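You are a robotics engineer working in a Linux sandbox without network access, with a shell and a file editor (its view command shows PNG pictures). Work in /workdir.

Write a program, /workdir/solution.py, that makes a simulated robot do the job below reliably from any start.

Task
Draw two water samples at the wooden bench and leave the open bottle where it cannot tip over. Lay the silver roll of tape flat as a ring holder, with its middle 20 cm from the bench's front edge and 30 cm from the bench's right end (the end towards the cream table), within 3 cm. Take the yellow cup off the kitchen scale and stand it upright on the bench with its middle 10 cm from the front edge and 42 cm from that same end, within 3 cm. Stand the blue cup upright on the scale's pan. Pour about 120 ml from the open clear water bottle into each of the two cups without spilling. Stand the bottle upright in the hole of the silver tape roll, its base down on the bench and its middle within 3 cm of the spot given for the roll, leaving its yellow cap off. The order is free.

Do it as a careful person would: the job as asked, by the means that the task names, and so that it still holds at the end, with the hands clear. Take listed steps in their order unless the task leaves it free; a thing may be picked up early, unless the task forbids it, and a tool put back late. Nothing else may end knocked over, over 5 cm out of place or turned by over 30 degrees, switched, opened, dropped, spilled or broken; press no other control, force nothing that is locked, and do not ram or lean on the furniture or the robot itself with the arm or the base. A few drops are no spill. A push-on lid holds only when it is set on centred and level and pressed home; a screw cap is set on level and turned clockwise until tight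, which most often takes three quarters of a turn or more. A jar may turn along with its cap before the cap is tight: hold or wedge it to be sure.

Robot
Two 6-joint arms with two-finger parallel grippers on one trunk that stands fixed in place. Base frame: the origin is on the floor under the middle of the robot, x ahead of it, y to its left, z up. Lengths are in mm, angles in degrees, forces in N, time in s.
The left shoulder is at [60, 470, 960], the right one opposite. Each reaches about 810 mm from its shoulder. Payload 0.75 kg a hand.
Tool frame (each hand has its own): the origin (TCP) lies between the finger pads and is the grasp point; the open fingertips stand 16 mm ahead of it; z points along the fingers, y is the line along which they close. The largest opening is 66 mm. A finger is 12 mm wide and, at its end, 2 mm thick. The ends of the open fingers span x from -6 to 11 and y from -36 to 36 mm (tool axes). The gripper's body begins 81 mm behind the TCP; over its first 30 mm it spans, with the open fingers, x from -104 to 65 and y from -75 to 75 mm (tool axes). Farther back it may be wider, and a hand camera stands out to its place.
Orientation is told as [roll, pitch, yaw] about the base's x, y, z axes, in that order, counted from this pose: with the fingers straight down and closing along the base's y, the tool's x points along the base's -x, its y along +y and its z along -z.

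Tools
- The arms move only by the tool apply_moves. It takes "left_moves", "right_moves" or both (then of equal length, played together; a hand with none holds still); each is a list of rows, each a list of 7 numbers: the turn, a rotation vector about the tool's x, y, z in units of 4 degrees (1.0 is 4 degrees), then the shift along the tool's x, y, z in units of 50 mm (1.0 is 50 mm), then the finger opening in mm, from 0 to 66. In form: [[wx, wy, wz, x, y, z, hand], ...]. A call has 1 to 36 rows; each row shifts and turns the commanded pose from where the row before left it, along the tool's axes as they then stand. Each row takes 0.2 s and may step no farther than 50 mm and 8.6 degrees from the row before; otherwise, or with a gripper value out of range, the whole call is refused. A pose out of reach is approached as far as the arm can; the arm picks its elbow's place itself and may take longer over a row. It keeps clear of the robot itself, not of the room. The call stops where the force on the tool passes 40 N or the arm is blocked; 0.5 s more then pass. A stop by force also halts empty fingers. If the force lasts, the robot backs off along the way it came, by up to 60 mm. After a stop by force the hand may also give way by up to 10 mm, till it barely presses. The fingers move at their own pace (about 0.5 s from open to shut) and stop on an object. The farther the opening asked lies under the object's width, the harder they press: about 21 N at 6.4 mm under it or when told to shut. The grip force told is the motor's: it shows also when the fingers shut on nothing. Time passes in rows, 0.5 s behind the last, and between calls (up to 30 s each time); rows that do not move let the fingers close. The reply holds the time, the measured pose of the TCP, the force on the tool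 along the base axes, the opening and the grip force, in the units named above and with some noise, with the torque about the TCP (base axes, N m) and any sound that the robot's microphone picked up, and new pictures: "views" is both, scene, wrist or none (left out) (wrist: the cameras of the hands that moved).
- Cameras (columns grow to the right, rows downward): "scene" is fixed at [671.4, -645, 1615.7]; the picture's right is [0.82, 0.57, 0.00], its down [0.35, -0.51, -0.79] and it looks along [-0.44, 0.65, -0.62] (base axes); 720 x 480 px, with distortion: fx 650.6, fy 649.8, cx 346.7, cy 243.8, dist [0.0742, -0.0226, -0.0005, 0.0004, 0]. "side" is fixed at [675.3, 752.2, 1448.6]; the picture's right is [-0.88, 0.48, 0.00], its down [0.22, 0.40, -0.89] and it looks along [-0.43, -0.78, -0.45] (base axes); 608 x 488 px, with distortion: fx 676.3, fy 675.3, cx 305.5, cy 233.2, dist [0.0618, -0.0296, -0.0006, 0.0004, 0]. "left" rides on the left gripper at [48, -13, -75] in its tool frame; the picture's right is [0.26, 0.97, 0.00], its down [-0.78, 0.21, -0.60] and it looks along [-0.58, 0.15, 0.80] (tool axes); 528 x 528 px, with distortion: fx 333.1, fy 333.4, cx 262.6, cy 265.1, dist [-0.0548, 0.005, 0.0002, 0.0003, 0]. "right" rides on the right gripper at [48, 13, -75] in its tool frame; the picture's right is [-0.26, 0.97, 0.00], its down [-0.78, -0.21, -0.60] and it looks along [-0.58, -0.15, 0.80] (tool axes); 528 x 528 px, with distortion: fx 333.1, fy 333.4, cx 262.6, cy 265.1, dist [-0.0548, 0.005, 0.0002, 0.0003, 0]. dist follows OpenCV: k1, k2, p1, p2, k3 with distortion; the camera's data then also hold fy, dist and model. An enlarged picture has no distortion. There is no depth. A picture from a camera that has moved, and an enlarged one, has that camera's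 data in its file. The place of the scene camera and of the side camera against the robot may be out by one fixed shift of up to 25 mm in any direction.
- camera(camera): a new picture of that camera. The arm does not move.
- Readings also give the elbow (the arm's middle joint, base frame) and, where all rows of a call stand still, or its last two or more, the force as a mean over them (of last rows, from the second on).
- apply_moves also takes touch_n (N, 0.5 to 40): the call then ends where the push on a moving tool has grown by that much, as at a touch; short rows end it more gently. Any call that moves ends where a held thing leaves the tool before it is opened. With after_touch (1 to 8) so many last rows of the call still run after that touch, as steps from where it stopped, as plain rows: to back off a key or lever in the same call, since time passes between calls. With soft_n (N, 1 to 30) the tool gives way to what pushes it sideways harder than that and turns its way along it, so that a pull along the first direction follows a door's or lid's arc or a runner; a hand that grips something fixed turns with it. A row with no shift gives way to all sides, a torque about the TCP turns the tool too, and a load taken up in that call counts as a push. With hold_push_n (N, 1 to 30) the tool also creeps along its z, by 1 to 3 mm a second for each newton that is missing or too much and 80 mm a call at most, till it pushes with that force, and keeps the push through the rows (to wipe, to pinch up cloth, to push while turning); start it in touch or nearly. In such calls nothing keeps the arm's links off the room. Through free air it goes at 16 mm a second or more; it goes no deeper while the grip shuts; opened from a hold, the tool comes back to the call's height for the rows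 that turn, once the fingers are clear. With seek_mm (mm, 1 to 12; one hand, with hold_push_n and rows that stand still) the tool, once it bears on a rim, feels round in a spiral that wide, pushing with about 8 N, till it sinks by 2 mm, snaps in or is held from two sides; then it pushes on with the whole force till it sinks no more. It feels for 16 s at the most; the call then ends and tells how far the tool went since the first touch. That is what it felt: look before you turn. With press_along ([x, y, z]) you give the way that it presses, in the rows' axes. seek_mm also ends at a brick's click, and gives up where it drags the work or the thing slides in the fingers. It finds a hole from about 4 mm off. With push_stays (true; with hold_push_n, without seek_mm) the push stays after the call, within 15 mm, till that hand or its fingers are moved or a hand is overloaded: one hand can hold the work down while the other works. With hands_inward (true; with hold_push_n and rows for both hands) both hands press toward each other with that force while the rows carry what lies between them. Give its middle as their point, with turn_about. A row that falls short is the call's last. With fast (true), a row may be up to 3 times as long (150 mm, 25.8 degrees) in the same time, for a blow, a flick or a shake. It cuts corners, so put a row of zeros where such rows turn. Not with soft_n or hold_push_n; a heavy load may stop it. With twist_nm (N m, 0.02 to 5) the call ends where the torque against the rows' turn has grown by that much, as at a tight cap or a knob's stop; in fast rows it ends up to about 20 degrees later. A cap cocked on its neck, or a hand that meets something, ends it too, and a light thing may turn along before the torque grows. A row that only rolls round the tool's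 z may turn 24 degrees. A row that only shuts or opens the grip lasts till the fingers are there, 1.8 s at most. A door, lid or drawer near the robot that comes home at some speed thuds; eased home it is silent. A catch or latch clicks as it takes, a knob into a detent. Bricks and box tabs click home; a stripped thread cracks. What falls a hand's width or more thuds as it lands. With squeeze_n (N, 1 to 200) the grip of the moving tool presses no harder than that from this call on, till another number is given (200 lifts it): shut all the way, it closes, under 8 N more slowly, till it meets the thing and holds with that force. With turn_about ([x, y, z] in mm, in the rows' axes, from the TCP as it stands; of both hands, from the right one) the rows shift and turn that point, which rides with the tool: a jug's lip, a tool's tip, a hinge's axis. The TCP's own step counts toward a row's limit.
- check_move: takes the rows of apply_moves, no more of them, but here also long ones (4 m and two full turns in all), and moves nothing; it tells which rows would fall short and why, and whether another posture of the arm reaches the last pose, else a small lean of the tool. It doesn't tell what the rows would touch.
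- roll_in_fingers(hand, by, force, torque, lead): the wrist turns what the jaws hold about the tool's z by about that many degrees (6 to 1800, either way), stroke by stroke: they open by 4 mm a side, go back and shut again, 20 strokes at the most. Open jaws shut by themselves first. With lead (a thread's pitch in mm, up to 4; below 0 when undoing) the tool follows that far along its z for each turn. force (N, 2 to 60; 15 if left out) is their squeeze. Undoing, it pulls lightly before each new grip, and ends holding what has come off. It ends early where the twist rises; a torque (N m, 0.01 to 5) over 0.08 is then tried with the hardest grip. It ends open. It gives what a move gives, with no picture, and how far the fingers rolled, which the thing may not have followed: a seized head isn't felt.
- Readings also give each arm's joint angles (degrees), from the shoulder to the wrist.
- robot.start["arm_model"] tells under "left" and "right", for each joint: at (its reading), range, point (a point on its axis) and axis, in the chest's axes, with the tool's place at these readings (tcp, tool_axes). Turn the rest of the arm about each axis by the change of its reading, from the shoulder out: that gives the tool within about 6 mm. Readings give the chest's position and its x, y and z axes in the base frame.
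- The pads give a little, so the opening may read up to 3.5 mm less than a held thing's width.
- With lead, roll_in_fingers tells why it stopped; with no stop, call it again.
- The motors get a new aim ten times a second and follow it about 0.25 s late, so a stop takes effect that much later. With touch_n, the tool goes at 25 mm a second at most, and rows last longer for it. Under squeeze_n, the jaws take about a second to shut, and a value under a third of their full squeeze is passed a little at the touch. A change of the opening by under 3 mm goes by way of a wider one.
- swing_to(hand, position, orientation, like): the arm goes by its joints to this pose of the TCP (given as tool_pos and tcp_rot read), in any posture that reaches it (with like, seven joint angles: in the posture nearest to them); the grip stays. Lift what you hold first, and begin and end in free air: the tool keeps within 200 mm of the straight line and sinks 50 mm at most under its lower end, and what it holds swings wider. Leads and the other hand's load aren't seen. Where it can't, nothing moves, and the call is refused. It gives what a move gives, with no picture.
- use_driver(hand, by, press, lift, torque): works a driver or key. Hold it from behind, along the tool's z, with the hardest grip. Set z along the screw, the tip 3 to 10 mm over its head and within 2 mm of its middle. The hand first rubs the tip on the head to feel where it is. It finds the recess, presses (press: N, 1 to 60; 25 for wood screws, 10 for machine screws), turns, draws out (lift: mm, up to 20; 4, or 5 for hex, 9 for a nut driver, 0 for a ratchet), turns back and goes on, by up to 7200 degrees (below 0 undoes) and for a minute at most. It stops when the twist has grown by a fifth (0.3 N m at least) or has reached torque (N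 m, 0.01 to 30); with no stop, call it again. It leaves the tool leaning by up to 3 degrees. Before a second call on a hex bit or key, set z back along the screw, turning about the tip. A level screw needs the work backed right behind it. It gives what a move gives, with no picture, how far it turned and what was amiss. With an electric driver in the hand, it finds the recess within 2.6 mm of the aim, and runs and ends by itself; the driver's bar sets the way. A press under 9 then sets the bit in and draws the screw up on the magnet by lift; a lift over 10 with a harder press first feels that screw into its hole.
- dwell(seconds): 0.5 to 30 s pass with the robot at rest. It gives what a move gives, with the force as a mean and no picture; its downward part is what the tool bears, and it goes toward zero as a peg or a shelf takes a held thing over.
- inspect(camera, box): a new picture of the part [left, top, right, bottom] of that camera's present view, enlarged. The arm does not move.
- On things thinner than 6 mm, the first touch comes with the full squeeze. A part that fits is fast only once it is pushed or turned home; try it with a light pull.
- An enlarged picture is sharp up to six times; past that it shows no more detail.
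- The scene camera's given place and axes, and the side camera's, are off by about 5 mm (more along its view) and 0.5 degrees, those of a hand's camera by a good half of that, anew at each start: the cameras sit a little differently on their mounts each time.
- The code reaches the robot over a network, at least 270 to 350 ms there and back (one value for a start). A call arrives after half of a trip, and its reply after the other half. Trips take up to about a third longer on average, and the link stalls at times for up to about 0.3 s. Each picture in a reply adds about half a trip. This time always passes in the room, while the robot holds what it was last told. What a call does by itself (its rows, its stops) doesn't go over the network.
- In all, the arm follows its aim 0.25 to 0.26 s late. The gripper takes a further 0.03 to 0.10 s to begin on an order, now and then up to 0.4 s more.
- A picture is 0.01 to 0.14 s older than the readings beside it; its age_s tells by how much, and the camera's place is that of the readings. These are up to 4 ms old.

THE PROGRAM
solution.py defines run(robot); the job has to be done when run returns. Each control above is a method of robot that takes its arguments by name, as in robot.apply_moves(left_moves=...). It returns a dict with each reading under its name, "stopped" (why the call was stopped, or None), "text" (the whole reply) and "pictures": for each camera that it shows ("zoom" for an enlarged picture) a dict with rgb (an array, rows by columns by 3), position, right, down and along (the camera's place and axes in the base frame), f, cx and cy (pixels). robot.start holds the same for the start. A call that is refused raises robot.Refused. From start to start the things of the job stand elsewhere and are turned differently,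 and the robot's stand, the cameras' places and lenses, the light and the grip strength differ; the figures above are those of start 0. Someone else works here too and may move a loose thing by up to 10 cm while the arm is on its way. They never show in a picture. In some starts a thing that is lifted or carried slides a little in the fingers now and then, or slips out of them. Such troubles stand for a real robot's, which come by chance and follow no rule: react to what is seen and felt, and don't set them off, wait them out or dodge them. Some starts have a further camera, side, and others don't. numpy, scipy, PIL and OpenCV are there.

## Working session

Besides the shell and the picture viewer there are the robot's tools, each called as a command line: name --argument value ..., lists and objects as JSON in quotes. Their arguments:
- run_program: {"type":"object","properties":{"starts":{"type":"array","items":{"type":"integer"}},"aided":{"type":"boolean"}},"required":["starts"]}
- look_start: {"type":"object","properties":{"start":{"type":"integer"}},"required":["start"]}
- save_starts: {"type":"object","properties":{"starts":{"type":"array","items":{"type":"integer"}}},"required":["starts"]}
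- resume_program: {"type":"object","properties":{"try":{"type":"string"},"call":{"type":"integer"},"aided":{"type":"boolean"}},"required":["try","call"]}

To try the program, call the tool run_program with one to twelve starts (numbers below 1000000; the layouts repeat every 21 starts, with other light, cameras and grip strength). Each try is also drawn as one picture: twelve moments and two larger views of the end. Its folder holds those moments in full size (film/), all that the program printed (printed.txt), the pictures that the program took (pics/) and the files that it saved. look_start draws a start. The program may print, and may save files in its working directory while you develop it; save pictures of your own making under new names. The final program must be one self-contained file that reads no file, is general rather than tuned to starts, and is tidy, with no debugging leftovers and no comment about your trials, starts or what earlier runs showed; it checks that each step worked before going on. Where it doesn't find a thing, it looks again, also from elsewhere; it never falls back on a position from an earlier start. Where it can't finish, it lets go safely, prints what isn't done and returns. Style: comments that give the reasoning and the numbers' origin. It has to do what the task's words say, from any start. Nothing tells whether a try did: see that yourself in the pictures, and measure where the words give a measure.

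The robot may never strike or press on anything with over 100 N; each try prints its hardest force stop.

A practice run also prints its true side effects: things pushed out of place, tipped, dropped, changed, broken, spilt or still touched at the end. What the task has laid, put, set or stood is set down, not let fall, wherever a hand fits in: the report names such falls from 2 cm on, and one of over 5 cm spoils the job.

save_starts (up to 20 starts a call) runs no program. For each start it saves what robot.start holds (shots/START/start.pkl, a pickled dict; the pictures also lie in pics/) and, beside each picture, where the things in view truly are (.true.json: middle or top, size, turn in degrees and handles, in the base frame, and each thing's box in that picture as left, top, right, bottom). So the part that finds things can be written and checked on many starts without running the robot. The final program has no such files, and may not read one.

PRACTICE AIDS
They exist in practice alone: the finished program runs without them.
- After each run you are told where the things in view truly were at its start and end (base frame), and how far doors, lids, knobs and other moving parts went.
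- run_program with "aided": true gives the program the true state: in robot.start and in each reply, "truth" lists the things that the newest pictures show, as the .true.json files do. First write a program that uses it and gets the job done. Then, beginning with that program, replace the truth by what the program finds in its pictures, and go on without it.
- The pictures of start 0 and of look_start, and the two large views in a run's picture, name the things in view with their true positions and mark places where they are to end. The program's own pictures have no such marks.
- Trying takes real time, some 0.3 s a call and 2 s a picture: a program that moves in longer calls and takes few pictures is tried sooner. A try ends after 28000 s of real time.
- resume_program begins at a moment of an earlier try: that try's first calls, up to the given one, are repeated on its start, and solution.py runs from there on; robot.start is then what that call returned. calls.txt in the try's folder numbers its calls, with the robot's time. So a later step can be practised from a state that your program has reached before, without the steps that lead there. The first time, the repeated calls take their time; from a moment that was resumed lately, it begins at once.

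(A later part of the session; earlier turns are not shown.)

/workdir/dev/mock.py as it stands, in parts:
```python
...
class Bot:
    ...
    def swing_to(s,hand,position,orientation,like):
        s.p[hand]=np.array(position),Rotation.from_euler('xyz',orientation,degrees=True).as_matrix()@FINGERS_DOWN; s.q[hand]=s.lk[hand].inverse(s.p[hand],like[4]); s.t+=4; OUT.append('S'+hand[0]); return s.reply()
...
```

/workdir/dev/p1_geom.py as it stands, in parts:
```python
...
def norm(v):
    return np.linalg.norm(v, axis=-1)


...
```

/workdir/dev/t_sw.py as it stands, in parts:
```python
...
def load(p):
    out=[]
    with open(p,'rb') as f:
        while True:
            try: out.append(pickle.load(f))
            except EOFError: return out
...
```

run_program --starts '[31,11,12,13,14,15,16,17,18]'

```text
start 31: the program ran to its end; ended at 499 s after 258 calls; force stops 0; side effects: none; picture: runs/016_start31/film.png
truly, at the start (base frame, mm): duct tape middle [370.0, -160.0, 924.0], turned -90.0 degrees; side bench top top [623.0, 300.0, 900.0], turned -90.0 degrees; plastic cup middle [498.0, 120.0, 968.0], turned -90.0 degrees; plastic cup middle [340.0, 90.0, 950.0], turned -90.0 degrees; kitchen scale pan top [518.0, 120.0, 918.0], turned -90.0 degrees; full water bottle middle [501.0, -44.0, 1006.0], turned -81.0 degrees; force gauge power button middle [363.0, 441.0, 942.0], slid to -0.0 (shut 0.0, open 2.0); force gauge zero button middle [367.0, 391.0, 942.0], slid to -0.0 (shut 0.0, open 2.0); force gauge anvil middle [456.0, 423.0, 961.0], slid to -0.0 (shut 0.0, open 12.0); force gauge middle [420.0, 420.0, 924.0], turned -86.0 degrees; rechargeable cell middle [421.0, 245.0, 905.0], turned -86.0 degrees; lid middle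 [350.0, 200.0, 906.0], turned -90.0 degrees; rechargeable cell middle [466.0, 245.0, 905.0], turned -97.0 degrees; bolt middle [590.0, 360.0, 909.0], turned -80.0 degrees; microfibre cloth middle [441.0, 749.0, 903.0]; nut middle [590.0, 295.0, 904.0], turned -30.0 degrees
truly, at the end (base frame, mm): duct tape middle [500.0, -149.0, 924.0], turned -106.0 degrees; side bench top top [623.0, 300.0, 900.0], turned -90.0 degrees; plastic cup middle [400.0, -27.0, 950.0], turned -97.0 degrees; plastic cup middle [520.0, 119.0, 968.0], turned -67.0 degrees; kitchen scale pan top [518.0, 120.0, 918.0], turned -90.0 degrees; full water bottle middle [502.0, -150.0, 1006.0], turned -89.0 degrees; force gauge power button middle [363.0, 441.0, 942.0], slid to -0.0 (shut 0.0, open 2.0); force gauge zero button middle [367.0, 391.0, 942.0], slid to -0.0 (shut 0.0, open 2.0); force gauge anvil middle [456.0, 423.0, 961.0], slid to -0.0 (shut 0.0, open 12.0); force gauge middle [420.0, 420.0, 924.0], turned -86.0 degrees; rechargeable cell middle [421.0, 245.0, 905.0], turned -86.0 degrees; lid middle [350.0, 200.0, 906.0], turned -90.0 degrees; rechargeable cell middle [466.0, 245.0, 905.0], turned -97.0 degrees; bolt middle [590.0, 360.0, 909.0], turned -80.0 degrees; microfibre cloth middle [441.0, 749.0, 903.0]; nut middle [590.0, 295.0, 904.0], turned -30.0 degrees
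truly, parts that move: force gauge power button slides from 0 (shut) to 2 (open) mm: -0 at the start, -0 to -0 on the way, -0 at the end; force gauge zero button slides from 0 (shut) to 2 (open) mm: -0 at the start, -0 to -0 on the way, -0 at the end; force gauge anvil slides from 0 (shut) to 12 (open) mm: -0 at the start, -0 to -0 on the way, -0 at the end; kitchen scale tare button slides from 0 (shut) to 2 (open) mm: -0 at the start, -0 to -0 on the way, -0 at the end; right side bench drawer slides from 0 (shut) to 415 (open) mm: 0 at the start, 0 to 0 on the way, 0 at the end; cell charger front contact spring slides from 0 (shut) to 5 (open) mm: -0 at the start, -0 to -0 on the way, -0 at the end; cell charger back contact spring slides from 0 (shut) to 5 (open) mm: -0 at the start, -0 to -0 on the way, -0 at the end; spray bottle trigger turns from 0 (shut) to 20 (open) degrees: -0 at the start, -0 to -0 on the way, -0 at the end
The yellow cup holds 129 ml.
The blue cup holds 121 ml.
The job is done.

start 11: the program ran to its end; ended at 510 s after 258 calls; force stops 0; side effects: none; picture: runs/016_start11/film.png
truly, at the start (base frame, mm): duct tape middle [399.0, -196.0, 924.0], turned -10.0 degrees; side bench top top [623.0, 250.0, 900.0], turned -90.0 degrees; plastic cup middle [498.0, 70.0, 968.0], turned -90.0 degrees; plastic cup middle [328.0, 47.0, 950.0], turned -92.0 degrees; kitchen scale pan top [518.0, 70.0, 918.0], turned -90.0 degrees; full water bottle middle [544.0, -72.0, 1006.0], turned 81.0 degrees; force gauge power button middle [363.0, 391.0, 942.0], slid to -0.0 (shut 0.0, open 2.0); force gauge zero button middle [367.0, 341.0, 942.0], slid to -0.0 (shut 0.0, open 2.0); force gauge anvil middle [456.0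, 373.0, 961.0], slid to -0.0 (shut 0.0, open 12.0); force gauge middle [420.0, 370.0, 924.0], turned -86.0 degrees; microfibre cloth middle [441.0, 699.0, 903.0]; rechargeable cell middle [421.0, 195.0, 905.0], turned -86.0 degrees; lid middle [350.0, 150.0, 906.0], turned -90.0 degrees; rechargeable cell middle [466.0, 195.0, 905.0], turned -97.0 degrees; bolt middle [590.0, 310.0, 909.0], turned -80.0 degrees; nut middle [590.0, 245.0, 904.0], turned -30.0 degrees
truly, at the end (base frame, mm): duct tape middle [498.0, -199.0, 924.0], turned -13.0 degrees; side bench top top [623.0, 250.0, 900.0], turned -90.0 degrees; plastic cup middle [401.0, -82.0, 950.0], turned -103.0 degrees; plastic cup middle [521.0, 68.0, 968.0], turned -64.0 degrees; kitchen scale pan top [518.0, 70.0, 918.0], turned -90.0 degrees; full water bottle middle [499.0, -200.0, 1006.0], turned 82.0 degrees; force gauge power button middle [363.0, 391.0, 942.0], slid to -0.0 (shut 0.0, open 2.0); force gauge zero button middle [367.0, 341.0, 942.0], slid to -0.0 (shut 0.0, open 2.0); force gauge anvil middle [456.0, 373.0, 961.0], slid to -0.0 (shut 0.0, open 12.0); force gauge middle [420.0, 370.0, 924.0], turned -86.0 degrees; rechargeable cell middle [421.0, 195.0, 905.0], turned -86.0 degrees; rechargeable cell middle [466.0, 195.0, 905.0], turned -97.0 degrees; lid middle [350.0, 150.0, 906.0], turned -90.0 degrees; sponge middle [670.0, 409.0, 916.0]; nut middle [590.0, 245.0, 904.0], turned -30.0 degrees
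truly, parts that move: force gauge power button slides from 0 (shut) to 2 (open) mm: -0 at the start, -0 to -0 on the way, -0 at the end; force gauge zero button slides from 0 (shut) to 2 (open) mm: -0 at the start, -0 to -0 on the way, -0 at the end; force gauge anvil slides from 0 (shut) to 12 (open) mm: -0 at the start, -0 to -0 on the way, -0 at the end; kitchen scale tare button slides from 0 (shut) to 2 (open) mm: -0 at the start, -0 to -0 on the way, -0 at the end; right side bench drawer slides from 0 (shut) to 415 (open) mm: 0 at the start, 0 to 0 on the way, 0 at the end; cell charger front contact spring slides from 0 (shut) to 5 (open) mm: -0 at the start, -0 to -0 on the way, -0 at the end; cell charger back contact spring slides from 0 (shut) to 5 (open) mm: -0 at the start, -0 to -0 on the way, -0 at the end; spray bottle trigger turns from 0 (shut) to 20 (open) degrees: -0 at the start, -0 to -0 on the way, -0 at the end
The yellow cup holds 121 ml.
The blue cup holds 129 ml.
The job is done.

start 12: the program ran to its end; ended at 508 s after 255 calls; force stops 0; side effects: none; picture: runs/016_start12/film.png
truly, at the start (base frame, mm): duct tape middle [379.0, -174.0, 924.0], turned -107.0 degrees; side bench top top [573.0, 300.0, 900.0], turned -90.0 degrees; plastic cup middle [448.0, 120.0, 968.0], turned -90.0 degrees; plastic cup middle [290.0, 90.0, 950.0], turned -90.0 degrees; kitchen scale pan top [468.0, 120.0, 918.0], turned -90.0 degrees; full water bottle middle [514.0, -19.0, 1006.0], turned 160.0 degrees; force gauge power button middle [313.0, 441.0, 942.0], slid to -0.0 (shut 0.0, open 2.0); force gauge anvil middle [406.0, 423.0, 961.0], slid to -0.0 (shut 0.0, open 12.0); force gauge zero button middle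 [317.0, 391.0, 942.0], slid to -0.0 (shut 0.0, open 2.0); force gauge middle [370.0, 420.0, 924.0], turned -86.0 degrees; rechargeable cell middle [371.0, 245.0, 905.0], turned -86.0 degrees; rechargeable cell middle [416.0, 245.0, 905.0], turned -97.0 degrees; bolt middle [540.0, 360.0, 909.0], turned -80.0 degrees; lid middle [300.0, 200.0, 906.0], turned -90.0 degrees; microfibre cloth middle [391.0, 749.0, 903.0]; nut middle [540.0, 295.0, 904.0], turned -30.0 degrees
truly, at the end (base frame, mm): duct tape middle [451.0, -148.0, 924.0], turned -109.0 degrees; side bench top top [573.0, 300.0, 900.0], turned -90.0 degrees; plastic cup middle [351.0, -30.0, 950.0], turned -105.0 degrees; plastic cup middle [469.0, 118.0, 968.0], turned -69.0 degrees; kitchen scale pan top [468.0, 120.0, 918.0], turned -90.0 degrees; full water bottle middle [452.0, -148.0, 1006.0], turned 175.0 degrees; force gauge power button middle [313.0, 441.0, 942.0], slid to -0.0 (shut 0.0, open 2.0); force gauge anvil middle [406.0, 423.0, 961.0], slid to -0.0 (shut 0.0, open 12.0); force gauge zero button middle [317.0, 391.0, 942.0], slid to -0.0 (shut 0.0, open 2.0); force gauge middle [370.0, 420.0, 924.0], turned -86.0 degrees; rechargeable cell middle [371.0, 245.0, 905.0], turned -86.0 degrees; rechargeable cell middle [416.0, 245.0, 905.0], turned -97.0 degrees; bolt middle [540.0, 360.0, 909.0], turned -80.0 degrees; lid middle [300.0, 200.0, 906.0], turned -90.0 degrees; microfibre cloth middle [391.0, 749.0, 903.0]; nut middle [540.0, 295.0, 904.0], turned -30.0 degrees
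truly, parts that move: force gauge power button slides from 0 (shut) to 2 (open) mm: -0 at the start, -0 to -0 on the way, -0 at the end; force gauge anvil slides from 0 (shut) to 12 (open) mm: -0 at the start, -0 to -0 on the way, -0 at the end; force gauge zero button slides from 0 (shut) to 2 (open) mm: -0 at the start, -0 to -0 on the way, -0 at the end; kitchen scale tare button slides from 0 (shut) to 2 (open) mm: -0 at the start, -0 to -0 on the way, -0 at the end; spray bottle trigger turns from 0 (shut) to 20 (open) degrees: -0 at the start, -0 to -0 on the way, -0 at the end; cell charger front contact spring slides from 0 (shut) to 5 (open) mm: -0 at the start, -0 to -0 on the way, -0 at the end; cell charger back contact spring slides from 0 (shut) to 5 (open) mm: -0 at the start, -0 to -0 on the way, -0 at the end
The yellow cup holds 124 ml.
The blue cup holds 122 ml.
The job is done.

start 13: the program ran to its end; ended at 577 s after 281 calls; force stops 0; side effects: none; picture: runs/016_start13/film.png
truly, at the start (base frame, mm): duct tape middle [330.0, -192.0, 924.0], turned -151.0 degrees; side bench top top [573.0, 250.0, 900.0], turned -90.0 degrees; plastic cup middle [448.0, 70.0, 968.0], turned -90.0 degrees; plastic cup middle [287.0, 30.0, 950.0], turned 4.0 degrees; kitchen scale pan top [468.0, 70.0, 918.0], turned -90.0 degrees; full water bottle middle [501.0, -71.0, 1006.0], turned -82.0 degrees; force gauge power button middle [313.0, 391.0, 942.0], slid to -0.0 (shut 0.0, open 2.0); force gauge anvil middle [406.0, 373.0, 961.0], slid to -0.0 (shut 0.0, open 12.0); force gauge zero button middle [317.0, 341.0, 942.0], slid to -0.0 (shut 0.0, open 2.0); force gauge middle [370.0, 370.0, 924.0], turned -86.0 degrees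; microfibre cloth middle [391.0, 699.0, 903.0]; rechargeable cell middle [371.0, 195.0, 905.0], turned -86.0 degrees; rechargeable cell middle [416.0, 195.0, 905.0], turned -97.0 degrees; sponge middle [620.0, 409.0, 916.0]; lid middle [300.0, 150.0, 906.0], turned -90.0 degrees; nut middle [540.0, 245.0, 904.0], turned -30.0 degrees
truly, at the end (base frame, mm): duct tape middle [447.0, -201.0, 924.0], turned -160.0 degrees; side bench top top [573.0, 250.0, 900.0], turned -90.0 degrees; plastic cup middle [350.0, -82.0, 950.0], turned -77.0 degrees; plastic cup middle [467.0, 68.0, 968.0], turned 30.0 degrees; kitchen scale pan top [468.0, 70.0, 918.0], turned -90.0 degrees; full water bottle middle [441.0, -200.0, 1006.0], turned -68.0 degrees; force gauge anvil middle [406.0, 373.0, 961.0], slid to -0.0 (shut 0.0, open 12.0); force gauge zero button middle [317.0, 341.0, 942.0], slid to -0.0 (shut 0.0, open 2.0); force gauge middle [370.0, 370.0, 924.0], turned -86.0 degrees; rechargeable cell middle [371.0, 195.0, 905.0], turned -86.0 degrees; rechargeable cell middle [416.0, 195.0, 905.0], turned -97.0 degrees; lid middle [300.0, 150.0, 906.0], turned -90.0 degrees; sponge middle [620.0, 409.0, 916.0]; nut middle [540.0, 245.0, 904.0], turned -30.0 degrees
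truly, parts that move: force gauge power button slides from 0 (shut) to 2 (open) mm: -0 at the start, -0 to -0 on the way, -0 at the end; force gauge anvil slides from 0 (shut) to 12 (open) mm: -0 at the start, -0 to -0 on the way, -0 at the end; force gauge zero button slides from 0 (shut) to 2 (open) mm: -0 at the start, -0 to -0 on the way, -0 at the end; kitchen scale tare button slides from 0 (shut) to 2 (open) mm: -0 at the start, -0 to -0 on the way, -0 at the end; right side bench drawer slides from 0 (shut) to 415 (open) mm: 0 at the start, 0 to 0 on the way, 0 at the end; spray bottle trigger turns from 0 (shut) to 20 (open) degrees: -0 at the start, -0 to -0 on the way, -0 at the end; cell charger front contact spring slides from 0 (shut) to 5 (open) mm: -0 at the start, -0 to -0 on the way, -0 at the end; cell charger back contact spring slides from 0 (shut) to 5 (open) mm: -0 at the start, -0 to -0 on the way, -0 at the end
Going back a step: the roll has slipped.
The yellow cup holds 120 ml.
Going back a step: the yellow cup has slipped.
The blue cup holds 125 ml.
The job is done.

start 14: the program ran to its end; ended at 494 s after 254 calls; force stops 0; side effects: none; picture: runs/016_start14/film.png
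truly, at the start (base frame, mm): duct tape middle [325.0, -228.0, 924.0], turned 102.0 degrees; side bench top top [573.0, 250.0, 900.0], turned -90.0 degrees; plastic cup middle [448.0, 70.0, 968.0], turned -90.0 degrees; plastic cup middle [279.0, 32.0, 950.0], turned -104.0 degrees; kitchen scale pan top [468.0, 70.0, 918.0], turned -90.0 degrees; full water bottle middle [435.0, -81.0, 1006.0], turned -101.0 degrees; force gauge power button middle [313.0, 391.0, 942.0], slid to -0.0 (shut 0.0, open 2.0); force gauge anvil middle [406.0, 373.0, 961.0], slid to -0.0 (shut 0.0, open 12.0); force gauge zero button middle [317.0, 341.0, 942.0], slid to -0.0 (shut 0.0, open 2.0); force gauge middle [370.0, 370.0, 924.0], turned -86.0 degrees; microfibre cloth middle [391.0, 699.0, 903.0]; bolt middle [540.0, 310.0, 909.0], turned -80.0 degrees; rechargeable cell middle [371.0, 195.0, 905.0], turned -86.0 degrees; rechargeable cell middle [416.0, 195.0, 905.0], turned -97.0 degrees; lid middle [300.0, 150.0, 906.0], turned -90.0 degrees; sponge middle [620.0, 409.0, 916.0]
truly, at the end (base frame, mm): duct tape middle [450.0, -201.0, 924.0], turned 95.0 degrees; side bench top top [573.0, 250.0, 900.0], turned -90.0 degrees; plastic cup middle [349.0, -79.0, 950.0], turned -102.0 degrees; plastic cup middle [469.0, 67.0, 968.0], turned -81.0 degrees; kitchen scale pan top [468.0, 70.0, 918.0], turned -90.0 degrees; full water bottle middle [444.0, -200.0, 1006.0], turned -99.0 degrees; force gauge power button middle [313.0, 391.0, 942.0], slid to -0.0 (shut 0.0, open 2.0); force gauge anvil middle [406.0, 373.0, 961.0], slid to -0.0 (shut 0.0, open 12.0); force gauge zero button middle [317.0, 341.0, 942.0], slid to -0.0 (shut 0.0, open 2.0); force gauge middle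 [370.0, 370.0, 924.0], turned -86.0 degrees; microfibre cloth middle [391.0, 699.0, 903.0]; bolt middle [540.0, 310.0, 909.0], turned -80.0 degrees; rechargeable cell middle [371.0, 195.0, 905.0], turned -86.0 degrees; rechargeable cell middle [416.0, 195.0, 905.0], turned -97.0 degrees; sponge middle [620.0, 409.0, 916.0]; lid middle [300.0, 150.0, 906.0], turned -90.0 degrees
truly, parts that move: force gauge power button slides from 0 (shut) to 2 (open) mm: -0 at the start, -0 to -0 on the way, -0 at the end; force gauge anvil slides from 0 (shut) to 12 (open) mm: -0 at the start, -0 to -0 on the way, -0 at the end; force gauge zero button slides from 0 (shut) to 2 (open) mm: -0 at the start, -0 to -0 on the way, -0 at the end; kitchen scale tare button slides from 0 (shut) to 2 (open) mm: -0 at the start, -0 to -0 on the way, -0 at the end; right side bench drawer slides from 0 (shut) to 415 (open) mm: 0 at the start, 0 to 0 on the way, 0 at the end; cell charger front contact spring slides from 0 (shut) to 5 (open) mm: -0 at the start, -0 to -0 on the way, -0 at the end; cell charger back contact spring slides from 0 (shut) to 5 (open) mm: -0 at the start, -0 to -0 on the way, -0 at the end; spray bottle trigger turns from 0 (shut) to 20 (open) degrees: -0 at the start, -0 to -0 on the way, -0 at the end
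The yellow cup holds 120 ml.
The blue cup holds 126 ml.
The job is done.

start 15: the program ran to its end; ended at 516 s after 259 calls; force stops 0; side effects: none; picture: runs/016_start15/film.png
truly, at the start (base frame, mm): duct tape middle [393.0, -145.0, 924.0], turned 164.0 degrees; side bench top top [623.0, 300.0, 900.0], turned -90.0 degrees; plastic cup middle [498.0, 120.0, 968.0], turned -90.0 degrees; plastic cup middle [331.0, 119.0, 950.0], turned -9.0 degrees; kitchen scale pan top [518.0, 120.0, 918.0], turned -90.0 degrees; full water bottle middle [526.0, -24.0, 1006.0], turned 28.0 degrees; force gauge power button middle [363.0, 441.0, 942.0], slid to -0.0 (shut 0.0, open 2.0); force gauge zero button middle [367.0, 391.0, 942.0], slid to -0.0 (shut 0.0, open 2.0); force gauge anvil middle [456.0, 423.0, 961.0], slid to -0.0 (shut 0.0, open 12.0); force gauge middle [420.0, 420.0, 924.0], turned -86.0 degrees; rechargeable cell middle [421.0, 245.0, 905.0], turned -86.0 degrees; lid middle [350.0, 200.0, 906.0], turned -90.0 degrees; rechargeable cell middle [466.0, 245.0, 905.0], turned -97.0 degrees; bolt middle [590.0, 360.0, 909.0], turned -80.0 degrees; microfibre cloth middle [441.0, 749.0, 903.0]; nut middle [590.0, 295.0, 904.0], turned -30.0 degrees
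truly, at the end (base frame, mm): duct tape middle [499.0, -148.0, 924.0], turned 152.0 degrees; side bench top top [623.0, 300.0, 900.0], turned -90.0 degrees; plastic cup middle [401.0, -27.0, 950.0], turned -89.0 degrees; plastic cup middle [520.0, 117.0, 968.0], turned 10.0 degrees; kitchen scale pan top [518.0, 120.0, 918.0], turned -90.0 degrees; full water bottle middle [498.0, -149.0, 1006.0], turned 29.0 degrees; force gauge power button middle [363.0, 441.0, 942.0], slid to -0.0 (shut 0.0, open 2.0); force gauge zero button middle [367.0, 391.0, 942.0], slid to -0.0 (shut 0.0, open 2.0); force gauge anvil middle [456.0, 423.0, 961.0], slid to -0.0 (shut 0.0, open 12.0); force gauge middle [420.0, 420.0, 924.0], turned -86.0 degrees; rechargeable cell middle [421.0, 245.0, 905.0], turned -86.0 degrees; lid middle [350.0, 200.0, 906.0], turned -90.0 degrees; rechargeable cell middle [466.0, 245.0, 905.0], turned -97.0 degrees; bolt middle [590.0, 360.0, 909.0], turned -80.0 degrees; microfibre cloth middle [441.0, 749.0, 903.0]; nut middle [590.0, 295.0, 904.0], turned -30.0 degrees
truly, parts that move: force gauge power button slides from 0 (shut) to 2 (open) mm: -0 at the start, -0 to -0 on the way, -0 at the end; force gauge zero button slides from 0 (shut) to 2 (open) mm: -0 at the start, -0 to -0 on the way, -0 at the end; force gauge anvil slides from 0 (shut) to 12 (open) mm: -0 at the start, -0 to -0 on the way, -0 at the end; kitchen scale tare button slides from 0 (shut) to 2 (open) mm: -0 at the start, -0 to -0 on the way, -0 at the end; right side bench drawer slides from 0 (shut) to 415 (open) mm: 0 at the start, 0 to 0 on the way, 0 at the end; cell charger front contact spring slides from 0 (shut) to 5 (open) mm: -0 at the start, -0 to -0 on the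 way, -0 at the end; cell charger back contact spring slides from 0 (shut) to 5 (open) mm: -0 at the start, -0 to -0 on the way, -0 at the end; spray bottle trigger turns from 0 (shut) to 20 (open) degrees: -0 at the start, -0 to -0 on the way, -0 at the end
The yellow cup holds 125 ml.
Going back a step: the blue cup is not where it was.
The blue cup holds 126 ml.
The job is done.

start 16: the program ran to its end; ended at 522 s after 267 calls; force stops 0; side effects: none; picture: runs/016_start16/film.png
truly, at the start (base frame, mm): duct tape middle [346.0, -149.0, 924.0], turned 85.0 degrees; side bench top top [623.0, 300.0, 900.0], turned -90.0 degrees; plastic cup middle [498.0, 120.0, 968.0], turned -90.0 degrees; plastic cup middle [331.0, 119.0, 950.0], turned -78.0 degrees; kitchen scale pan top [518.0, 120.0, 918.0], turned -90.0 degrees; full water bottle middle [507.0, -33.0, 1006.0], turned -139.0 degrees; force gauge power button middle [363.0, 441.0, 942.0], slid to -0.0 (shut 0.0, open 2.0); force gauge zero button middle [367.0, 391.0, 942.0], slid to -0.0 (shut 0.0, open 2.0); force gauge anvil middle [456.0, 423.0, 961.0], slid to -0.0 (shut 0.0, open 12.0); force gauge middle [420.0, 420.0, 924.0], turned -86.0 degrees; rechargeable cell middle [421.0, 245.0, 905.0], turned -86.0 degrees; lid middle [350.0, 200.0, 906.0], turned -90.0 degrees; rechargeable cell middle [466.0, 245.0, 905.0], turned -97.0 degrees; bolt middle [590.0, 360.0, 909.0], turned -80.0 degrees; microfibre cloth middle [441.0, 749.0, 903.0]; nut middle [590.0, 295.0, 904.0], turned -30.0 degrees
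truly, at the end (base frame, mm): duct tape middle [500.0, -148.0, 924.0], turned 70.0 degrees; side bench top top [623.0, 300.0, 900.0], turned -90.0 degrees; plastic cup middle [400.0, -29.0, 950.0], turned -89.0 degrees; plastic cup middle [519.0, 117.0, 968.0], turned -63.0 degrees; kitchen scale pan top [518.0, 120.0, 918.0], turned -90.0 degrees; full water bottle middle [499.0, -148.0, 1006.0], turned -129.0 degrees; force gauge power button middle [363.0, 441.0, 942.0], slid to -0.0 (shut 0.0, open 2.0); force gauge zero button middle [367.0, 391.0, 942.0], slid to -0.0 (shut 0.0, open 2.0); force gauge anvil middle [456.0, 423.0, 961.0], slid to -0.0 (shut 0.0, open 12.0); force gauge middle [420.0, 420.0, 924.0], turned -86.0 degrees; rechargeable cell middle [421.0, 245.0, 905.0], turned -86.0 degrees; lid middle [350.0, 200.0, 906.0], turned -90.0 degrees; rechargeable cell middle [466.0, 245.0, 905.0], turned -97.0 degrees; bolt middle [590.0, 360.0, 909.0], turned -80.0 degrees; microfibre cloth middle [441.0, 749.0, 903.0]; nut middle [590.0, 295.0, 904.0], turned -30.0 degrees
truly, parts that move: force gauge power button slides from 0 (shut) to 2 (open) mm: -0 at the start, -0 to -0 on the way, -0 at the end; force gauge zero button slides from 0 (shut) to 2 (open) mm: -0 at the start, -0 to -0 on the way, -0 at the end; force gauge anvil slides from 0 (shut) to 12 (open) mm: -0 at the start, -0 to -0 on the way, -0 at the end; kitchen scale tare button slides from 0 (shut) to 2 (open) mm: -0 at the start, -0 to -0 on the way, -0 at the end; right side bench drawer slides from 0 (shut) to 415 (open) mm: 0 at the start, 0 to 0 on the way, 0 at the end; cell charger front contact spring slides from 0 (shut) to 5 (open) mm: -0 at the start, -0 to -0 on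 the way, -0 at the end; cell charger back contact spring slides from 0 (shut) to 5 (open) mm: -0 at the start, -0 to -0 on the way, -0 at the end; spray bottle trigger turns from 0 (shut) to 20 (open) degrees: -0 at the start, -0 to -0 on the way, -0 at the end
The yellow cup holds 122 ml.
Going back a step: the blue cup is not where it was.
The blue cup holds 121 ml.
The job is done.

start 17: the program ran to its end; ended at 495 s after 243 calls; force stops 0; side effects: none; picture: runs/016_start17/film.png
truly, at the start (base frame, mm): duct tape middle [383.0, -208.0, 924.0], turned -79.0 degrees; side bench top top [623.0, 250.0, 900.0], turned -90.0 degrees; plastic cup middle [498.0, 70.0, 968.0], turned -90.0 degrees; plastic cup middle [335.0, 28.0, 950.0], turned -90.0 degrees; kitchen scale pan top [518.0, 70.0, 918.0], turned -90.0 degrees; full water bottle middle [495.0, -76.0, 1006.0], turned 42.0 degrees; force gauge power button middle [363.0, 391.0, 942.0], slid to -0.0 (shut 0.0, open 2.0); force gauge zero button middle [367.0, 341.0, 942.0], slid to -0.0 (shut 0.0, open 2.0); force gauge anvil middle [456.0, 373.0, 961.0], slid to -0.0 (shut 0.0, open 12.0); force gauge middle [420.0, 370.0, 924.0], turned -86.0 degrees; microfibre cloth middle [441.0, 699.0, 903.0]; rechargeable cell middle [421.0, 195.0, 905.0], turned -86.0 degrees; lid middle [350.0, 150.0, 906.0], turned -90.0 degrees; rechargeable cell middle [466.0, 195.0, 905.0], turned -97.0 degrees; bolt middle [590.0, 310.0, 909.0], turned -80.0 degrees; sponge middle [670.0, 409.0, 916.0]
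truly, at the end (base frame, mm): duct tape middle [501.0, -200.0, 924.0], turned -82.0 degrees; side bench top top [623.0, 250.0, 900.0], turned -90.0 degrees; plastic cup middle [401.0, -77.0, 950.0], turned -90.0 degrees; plastic cup middle [519.0, 68.0, 968.0], turned -68.0 degrees; kitchen scale pan top [518.0, 70.0, 918.0], turned -90.0 degrees; full water bottle middle [501.0, -199.0, 1006.0], turned 32.0 degrees; force gauge power button middle [363.0, 391.0, 942.0], slid to -0.0 (shut 0.0, open 2.0); force gauge zero button middle [367.0, 341.0, 942.0], slid to -0.0 (shut 0.0, open 2.0); force gauge anvil middle [456.0, 373.0, 961.0], slid to -0.0 (shut 0.0, open 12.0); force gauge middle [420.0, 370.0, 924.0], turned -86.0 degrees; microfibre cloth middle [441.0, 699.0, 903.0]; rechargeable cell middle [421.0, 195.0, 905.0], turned -86.0 degrees; rechargeable cell middle [466.0, 195.0, 905.0], turned -97.0 degrees; bolt middle [590.0, 310.0, 909.0], turned -80.0 degrees; lid middle [350.0, 150.0, 906.0], turned -90.0 degrees; sponge middle [670.0, 409.0, 916.0]
truly, parts that move: force gauge power button slides from 0 (shut) to 2 (open) mm: -0 at the start, -0 to -0 on the way, -0 at the end; force gauge zero button slides from 0 (shut) to 2 (open) mm: -0 at the start, -0 to -0 on the way, -0 at the end; force gauge anvil slides from 0 (shut) to 12 (open) mm: -0 at the start, -0 to -0 on the way, -0 at the end; kitchen scale tare button slides from 0 (shut) to 2 (open) mm: -0 at the start, -0 to -0 on the way, -0 at the end; spray bottle trigger turns from 0 (shut) to 20 (open) degrees: -0 at the start, -0 to -0 on the way, -0 at the end; cell charger front contact spring slides from 0 (shut) to 5 (open) mm: -0 at the start, -0 to -0 on the way, -0 at the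 end; cell charger back contact spring slides from 0 (shut) to 5 (open) mm: -0 at the start, -0 to -0 on the way, -0 at the end
The yellow cup holds 120 ml.
The blue cup holds 121 ml.
The job is done.

start 18: the program ran to its end; ended at 524 s after 265 calls; force stops 0; side effects: none; picture: runs/016_start18/film.png
truly, at the start (base frame, mm): duct tape middle [317.0, -179.0, 924.0], turned -107.0 degrees; side bench top top [573.0, 300.0, 900.0], turned -90.0 degrees; plastic cup middle [448.0, 120.0, 968.0], turned -90.0 degrees; plastic cup middle [279.0, 114.0, 950.0], turned -94.0 degrees; kitchen scale pan top [468.0, 120.0, 918.0], turned -90.0 degrees; full water bottle middle [508.0, -26.0, 1006.0], turned -109.0 degrees; force gauge power button middle [313.0, 441.0, 942.0], slid to -0.0 (shut 0.0, open 2.0); force gauge anvil middle [406.0, 423.0, 961.0], slid to -0.0 (shut 0.0, open 12.0); force gauge zero button middle [317.0, 391.0, 942.0], slid to -0.0 (shut 0.0, open 2.0); force gauge middle [370.0, 420.0, 924.0], turned -86.0 degrees; rechargeable cell middle [371.0, 245.0, 905.0], turned -86.0 degrees; rechargeable cell middle [416.0, 245.0, 905.0], turned -97.0 degrees; bolt middle [540.0, 360.0, 909.0], turned -80.0 degrees; lid middle [300.0, 200.0, 906.0], turned -90.0 degrees; nut middle [540.0, 295.0, 904.0], turned -30.0 degrees; microfibre cloth middle [391.0, 749.0, 903.0]
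truly, at the end (base frame, mm): duct tape middle [449.0, -149.0, 924.0], turned -112.0 degrees; side bench top top [573.0, 300.0, 900.0], turned -90.0 degrees; plastic cup middle [353.0, -31.0, 950.0], turned -107.0 degrees; plastic cup middle [468.0, 119.0, 968.0], turned -71.0 degrees; kitchen scale pan top [468.0, 120.0, 918.0], turned -90.0 degrees; full water bottle middle [450.0, -149.0, 1006.0], turned -98.0 degrees; force gauge anvil middle [406.0, 423.0, 961.0], slid to -0.0 (shut 0.0, open 12.0); force gauge zero button middle [317.0, 391.0, 942.0], slid to -0.0 (shut 0.0, open 2.0); force gauge middle [370.0, 420.0, 924.0], turned -86.0 degrees; rechargeable cell middle [371.0, 245.0, 905.0], turned -86.0 degrees; rechargeable cell middle [416.0, 245.0, 905.0], turned -97.0 degrees; lid middle [300.0, 200.0, 906.0], turned -90.0 degrees; nut middle [540.0, 295.0, 904.0], turned -30.0 degrees; nut middle [585.0, 275.0, 904.0], turned 70.0 degrees
truly, parts that move: force gauge power button slides from 0 (shut) to 2 (open) mm: -0 at the start, -0 to -0 on the way, -0 at the end; force gauge anvil slides from 0 (shut) to 12 (open) mm: -0 at the start, -0 to -0 on the way, -0 at the end; force gauge zero button slides from 0 (shut) to 2 (open) mm: -0 at the start, -0 to -0 on the way, -0 at the end; kitchen scale tare button slides from 0 (shut) to 2 (open) mm: -0 at the start, -0 to -0 on the way, -0 at the end; right side bench drawer slides from 0 (shut) to 415 (open) mm: 0 at the start, 0 to 0 on the way, 0 at the end; spray bottle trigger turns from 0 (shut) to 20 (open) degrees: -0 at the start, -0 to -0 on the way, -0 at the end; cell charger back contact spring slides from 0 (shut) to 5 (open) mm: -0 at the start, -0 to -0 on the way, -0 at the end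; cell charger front contact spring slides from 0 (shut) to 5 (open) mm: -0 at the start, -0 to -0 on the way, -0 at the end
The yellow cup holds 122 ml.
The blue cup holds 125 ml.
The job is done.
```

```bash
cd /workdir
cp solution.py dev/solution_016.py; for s in 31 11 12 13 14 15 16 17 18; do echo "== $s: $(grep -E "weigh|  roll" runs/016_start$s/log.txt | awk '{ if ($3=="weigh") printf "%s ", $5; else printf "(%s) ", $4}')"; done; echo; grep -B12 -A12 "MISHAP left" runs/016_start13/log.txt | grep -v search | cut -c1-180; grep -B7 -A1 "MISHAP" runs/016_start1[56]/log.txt | grep -E "blue=|move|MISHAP" | cut -c1-170
```

```text
== 31: 45 (-14.38) 45 (-3.0) 54 (-3.0) 92 (-2.31) 131 (-0.74) 154 (-0.07) 172 (84.22) 174 45 (-20.9) 45 (-3.0) 61 (-3.0) 106 (-1.64) 143 (-0.29) 163 (90.21) 166 
== 11: 45 (-13.01) 45 (-3.0) 54 (-3.0) 93 (-2.26) 139 (-0.3) 157 (-0.03) 165 (83.89) 166 45 (-20.65) 45 (-3.0) 61 (-3.0) 112 (-1.3) 146 (-0.22) 170 (90.36) 174 
== 12: 45 (-14.07) 45 (-3.0) 48 (-3.0) 87 (-2.5) 138 (-0.26) 164 (84.25) 169 45 (-20.98) 45 (-3.0) 61 (-3.0) 111 (-1.36) 150 (-0.0) 166 (89.83) 167 
== 13: 45 (-13.29) 45 (-3.0) 56 (-3.0) 92 (-2.34) 142 (-0.12) 162 (83.94) 165 45 (-19.89) 45 (-3.0) 58 (-3.0) 98 (-2.04) 148 (-0.0) 167 (89.66) 170 
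== 14: 45 (-13.85) 45 (-3.0) 59 (-3.0) 101 (-1.89) 141 (-0.32) 158 (-0.01) 165 (83.4) 165 45 (-19.07) 45 (-3.0) 57 (-3.0) 101 (-1.86) 143 (-0.21) 166 (90.13) 171 
== 15: 45 (-14.42) 45 (-3.0) 64 (-3.0) 113 (-1.3) 150 (-0.01) 167 (83.99) 170 45 (-20.32) 45 (-3.0) 62 (-3.0) 115 (-1.15) 143 (-0.43) 167 (90.88) 171 
== 16: 45 (-13.14) 45 (-3.0) 54 (-3.0) 96 (-2.09) 140 (-0.3) 159 (-0.0) 167 (83.79) 167 45 (-20.56) 45 (-3.0) 60 (-3.0) 108 (-1.51) 147 (-0.1) 163 (89.45) 166 
== 17: 45 (-14.03) 45 (-3.0) 62 (-3.0) 109 (-1.49) 144 (-0.28) 162 (83.4) 165 45 (-19.25) 45 (-3.0) 52 (-3.0) 97 (-2.0) 139 (-0.37) 162 (90.0) 166 
== 18: 45 (-13.0) 45 (-3.0) 53 (-3.0) 85 (-2.69) 135 (-0.4) 156 (-0.02) 168 (83.97) 167 45 (-20.48) 45 (-3.0) 59 (-3.0) 106 (-1.61) 151 (-0.0) 169 (89.78) 170 

127   275s   move left [ 480.   94. 1052.]y-53d58 err[ 1.  -0.7  1.6] 0.3deg q[40 21 69  8 60 -8] F3
128   278s   move left [ 480.   94. 1010.]y-53d58 err[-3.7  1.  -1.9] 0.6deg q[40 21 76  9 52 -9] F8
129   280s   move left [ 480.   94. 1010.]y-53d58 err[ 2.1 -0.2  3.3] 0.3deg q[40 21 77  8 52 -9] F9
130   281s   move left [ 480.   94. 1010.]y-53d58 err[-0.8 -0.7 -3.3] 0.5deg q[ 40  21  77   8  52 -10] F8
131   283s   move left [ 480.   94. 1010.]y-53d58 err[-1.1  0.8 -1.6] 0.4deg q[40 21 76  9 52 -9] F14
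132   285s   grip left 0 -> 4.6
132   285s   best_yaw -> -61.74
133   287s   move left [ 482.   94. 1029.]y-53d57 err[1.3 2.  1. ] 1.0deg q[40 21 74  8 54 -9] F11
134   289s   move left [ 482.   94. 1029.]y-53d57 err[-3.4 -0.6 -5.1] 0.6deg q[40 20 74  9 55 -9] F13
135   291s   move left [ 482.   94. 1029.]y-53d57 err[0.1 0.9 0.7] 0.3deg q[40 21 74  8 54 -8] F9
138   291s   fit [left,scene,side] seen tape,yellow,blue,scale,bench MISSED ['bottle']  yellow@[ 58.7 -26.4  95.1] foot[459.4  67.7 918.1] lean0.4
138   291s MISHAP left the yellow cup has slipped
138   291s >> recover left
138   291s >> release left
139   299s   grip left 36.0 -> 36.1
140   303s   move left [ 467.  116. 1112.]y-52d57 err[-1.7  0.8 -3.3] 1.1deg q[39 16 65  7 68 -7] F9
141   305s   grip left 66.0 -> 66.0
144   305s   fit [left,scene,side] seen tape,blue,bottle,scale,bench  
144   305s   fit [left,scene,side] seen yellow yellow=[459.5  67.5 918. ] 
144   305s >> put yellow [bench,[100.00,420.00]]
144   305s >> release left
144   305s >> pinch yellow [354.  -77.5 900. ]
144   305s   plan_pinch -> [1,58,-45.21]
runs/016_start15/log.txt-151   310s   fit [left,scene,side] seen blue blue=[332.1 118.3 900. ] 
runs/016_start15/log.txt-152   316s   move left [ 362.  137. 1034.]y-62d66 err[ 0.3 -1.3 -0.1] 0.3deg q[ 45   2  96   9  59 -12] F6
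runs/016_start15/log.txt-155   316s   fit [left,scene,side] seen blue blue=[347.7  92.9 900. ] 
runs/016_start15/log.txt:155   316s MISHAP left the blue cup is not where it was
runs/016_start16/log.txt-160   319s   fit [left,scene,side] seen blue blue=[329.4 117.1 900. ] 
runs/016_start16/log.txt-161   325s   move left [ 359.  135. 1034.]y-63d66 err[-0.7  0.5 -2.5] 0.7deg q[45  2 96  9 58 -9] F6
runs/016_start16/log.txt-164   325s   fit [left,scene,side] seen blue blue=[348.4 141.4 900. ] 
runs/016_start16/log.txt:164   325s MISHAP left the blue cup is not where it was
```

View /workdir/runs/016_start13/film.png

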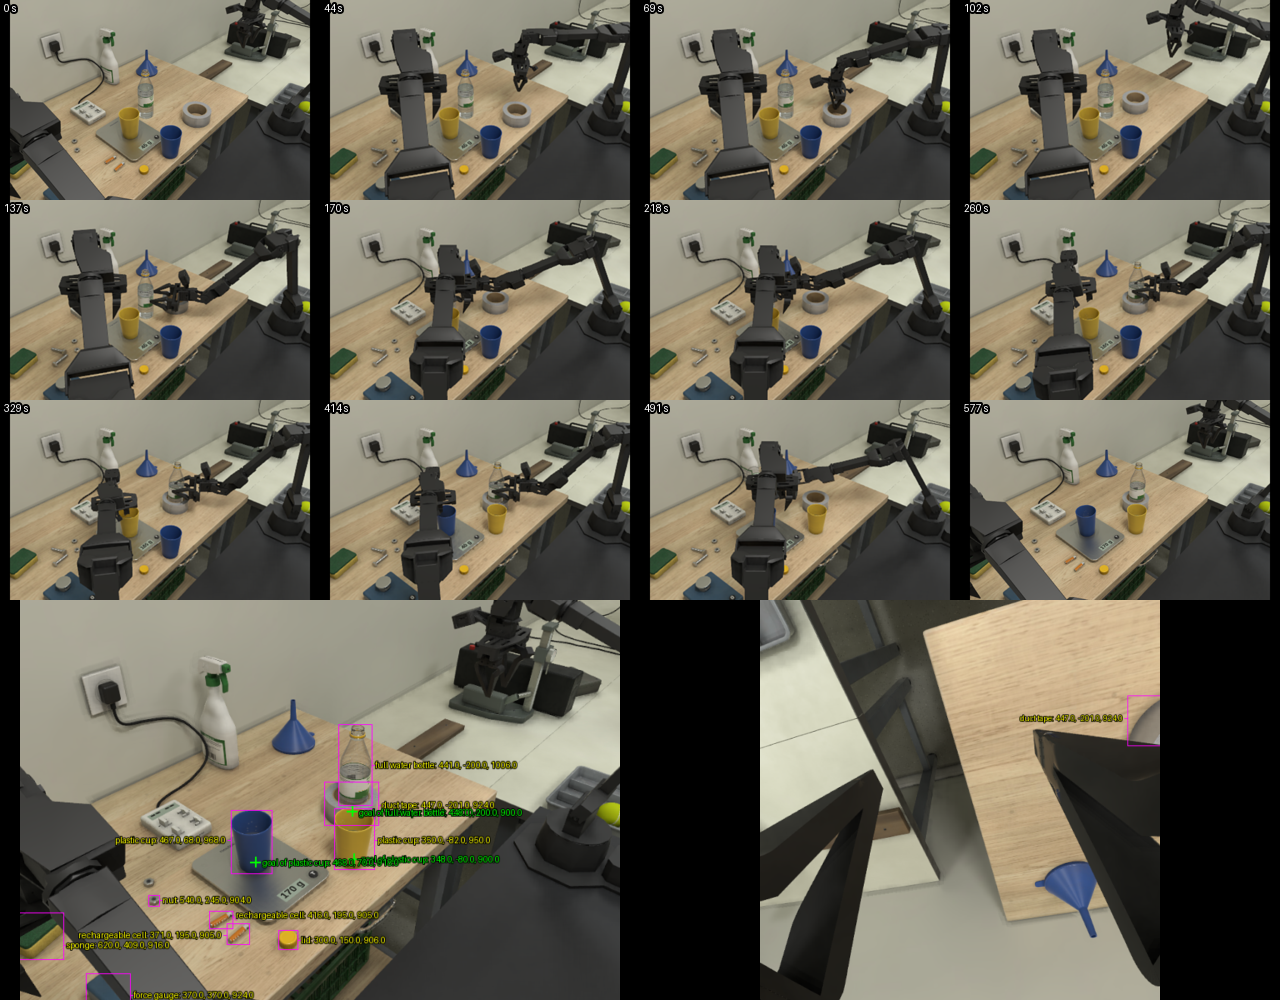

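```bash
cd /workdir; cat > dev/stat.py <<'EOF'
import sys,re,glob,numpy as np
for d in sorted(glob.glob(f'/workdir/runs/{sys.argv[1]}_start*')):
    t=open(d+'/log.txt').read(); out=[d.split('/')[-1],'side' if 'side' in t else 'NOSIDE']
    for n in('tape','bottle','yellow','blue'):
        v=np.array([[float(x) for x in m.split()] for m in re.findall(n+r'@\[([^\]]*)\]',t)])
        if len(v): r=np.linalg.norm(v,axis=1); out.append(f'{n[0:2]}{r.min():.0f}-{r.max():.0f}')
    F=[int(x) for x in re.findall(r' F(\d+)',t)]; out.append(f'Fmax{max(F)}')
    out.append('missed:'+','.join(f'{k}{t.count(chr(39)+k+chr(39))}' for k in('tape','bottle','yellow','blue','scale','bench') if chr(39)+k+chr(39) in t))
    out.append('swings%d'%t.count(' swing '))
    g=t.split('>> grasp_bottle')[1].split('grip right 0')[0] if '>> grasp_bottle' in t else ''
    out.append('lat '+' '.join(m.split()[1] for m in re.findall(r'err\[([^\]]*)\]',g)[4:]))
    print(*out)
EOF
python3 dev/stat.py 016; python3 dev/stat.py 012; python3 - <<'EOF'
import pickle
print([s for s in range(40) if 'side' not in pickle.load(open(f'/workdir/shots/{s}/start.pkl','rb'))['pictures']])
EOF
```

```text
016_start11 side ta57-57 bo100-102 ye98-103 bl99-100 Fmax30 missed: swings5 lat -2.3 -2.1 0.1 0.9 -0.5 -0.3 -0.6
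016_start12 side ta60-60 bo100-101 ye95-96 bl96-97 Fmax28 missed: swings6 lat 0.1 -2.2 -2.4 -2.1 -1.1 -0.3 1.7 -0.7
016_start13 side ta61-63 bo101-103 ye99-115 bl99-101 Fmax28 missed:tape1,bottle2 swings5 lat -0.9 -1.3 0.9 -0.7 -0.8 -0.8 2. -0.5 0.6 0.2 -0.4
016_start14 side ta58-58 bo100-102 ye98-99 bl98-98 Fmax32 missed: swings5 lat 0.4 0.5 0.6
016_start15 side ta53-58 bo99-102 ye95-96 bl99-99 Fmax29 missed: swings5 lat -0.4 -0.2 -0.3
016_start16 side ta56-56 bo101-102 ye97-98 bl99-99 Fmax33 missed: swings5 lat 0.2 0.7 0.9 -0.8 0.9 1.8 -0.3 -0.4
016_start17 side ta57-57 bo104-105 ye108-108 bl98-98 Fmax36 missed: swings5 lat 1.3 -0. 0.5
016_start18 side ta58-58 bo99-101 ye96-96 bl97-97 Fmax27 missed:bottle1 swings5 lat 1.1 -0.9 -1.2 -0.6 -0.9 -0.1 1.8 -0.7 0.1 1.8 0.3
016_start31 side ta59-59 bo99-102 ye96-96 bl99-99 Fmax34 missed: swings5 lat 0.2 0.2 0.1 -0. -0.6
012_start10 side ta57-58 Fmax28 missed: swings3 lat 
012_start23 side ta58-65 bo104-110 ye102-102 bl101-102 Fmax37 missed:tape1,bottle1 swings5 lat -0.1 -0.8 0.9 -1.3 -1. 1. -0.1
012_start3 side ta59-59 bo98-102 ye95-95 bl97-98 Fmax29 missed: swings4 lat 0.2 1. -0.2 0.1
012_start7 side ta56-58 bo100-101 ye97-97 bl92-100 Fmax31 missed: swings5 lat 0.3 -0.7 -0.4 0.8
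012_start8 side ta58-58 bo101-106 ye100-100 bl98-99 Fmax28 missed: swings6 lat 0.4 -0.1 -0.2
012_start9 side ta57-57 bo103-105 ye96-96 bl101-101 Fmax28 missed:yellow1 swings5 lat 0.1 -0.6 -1. 0.1 -0.1
[]
```

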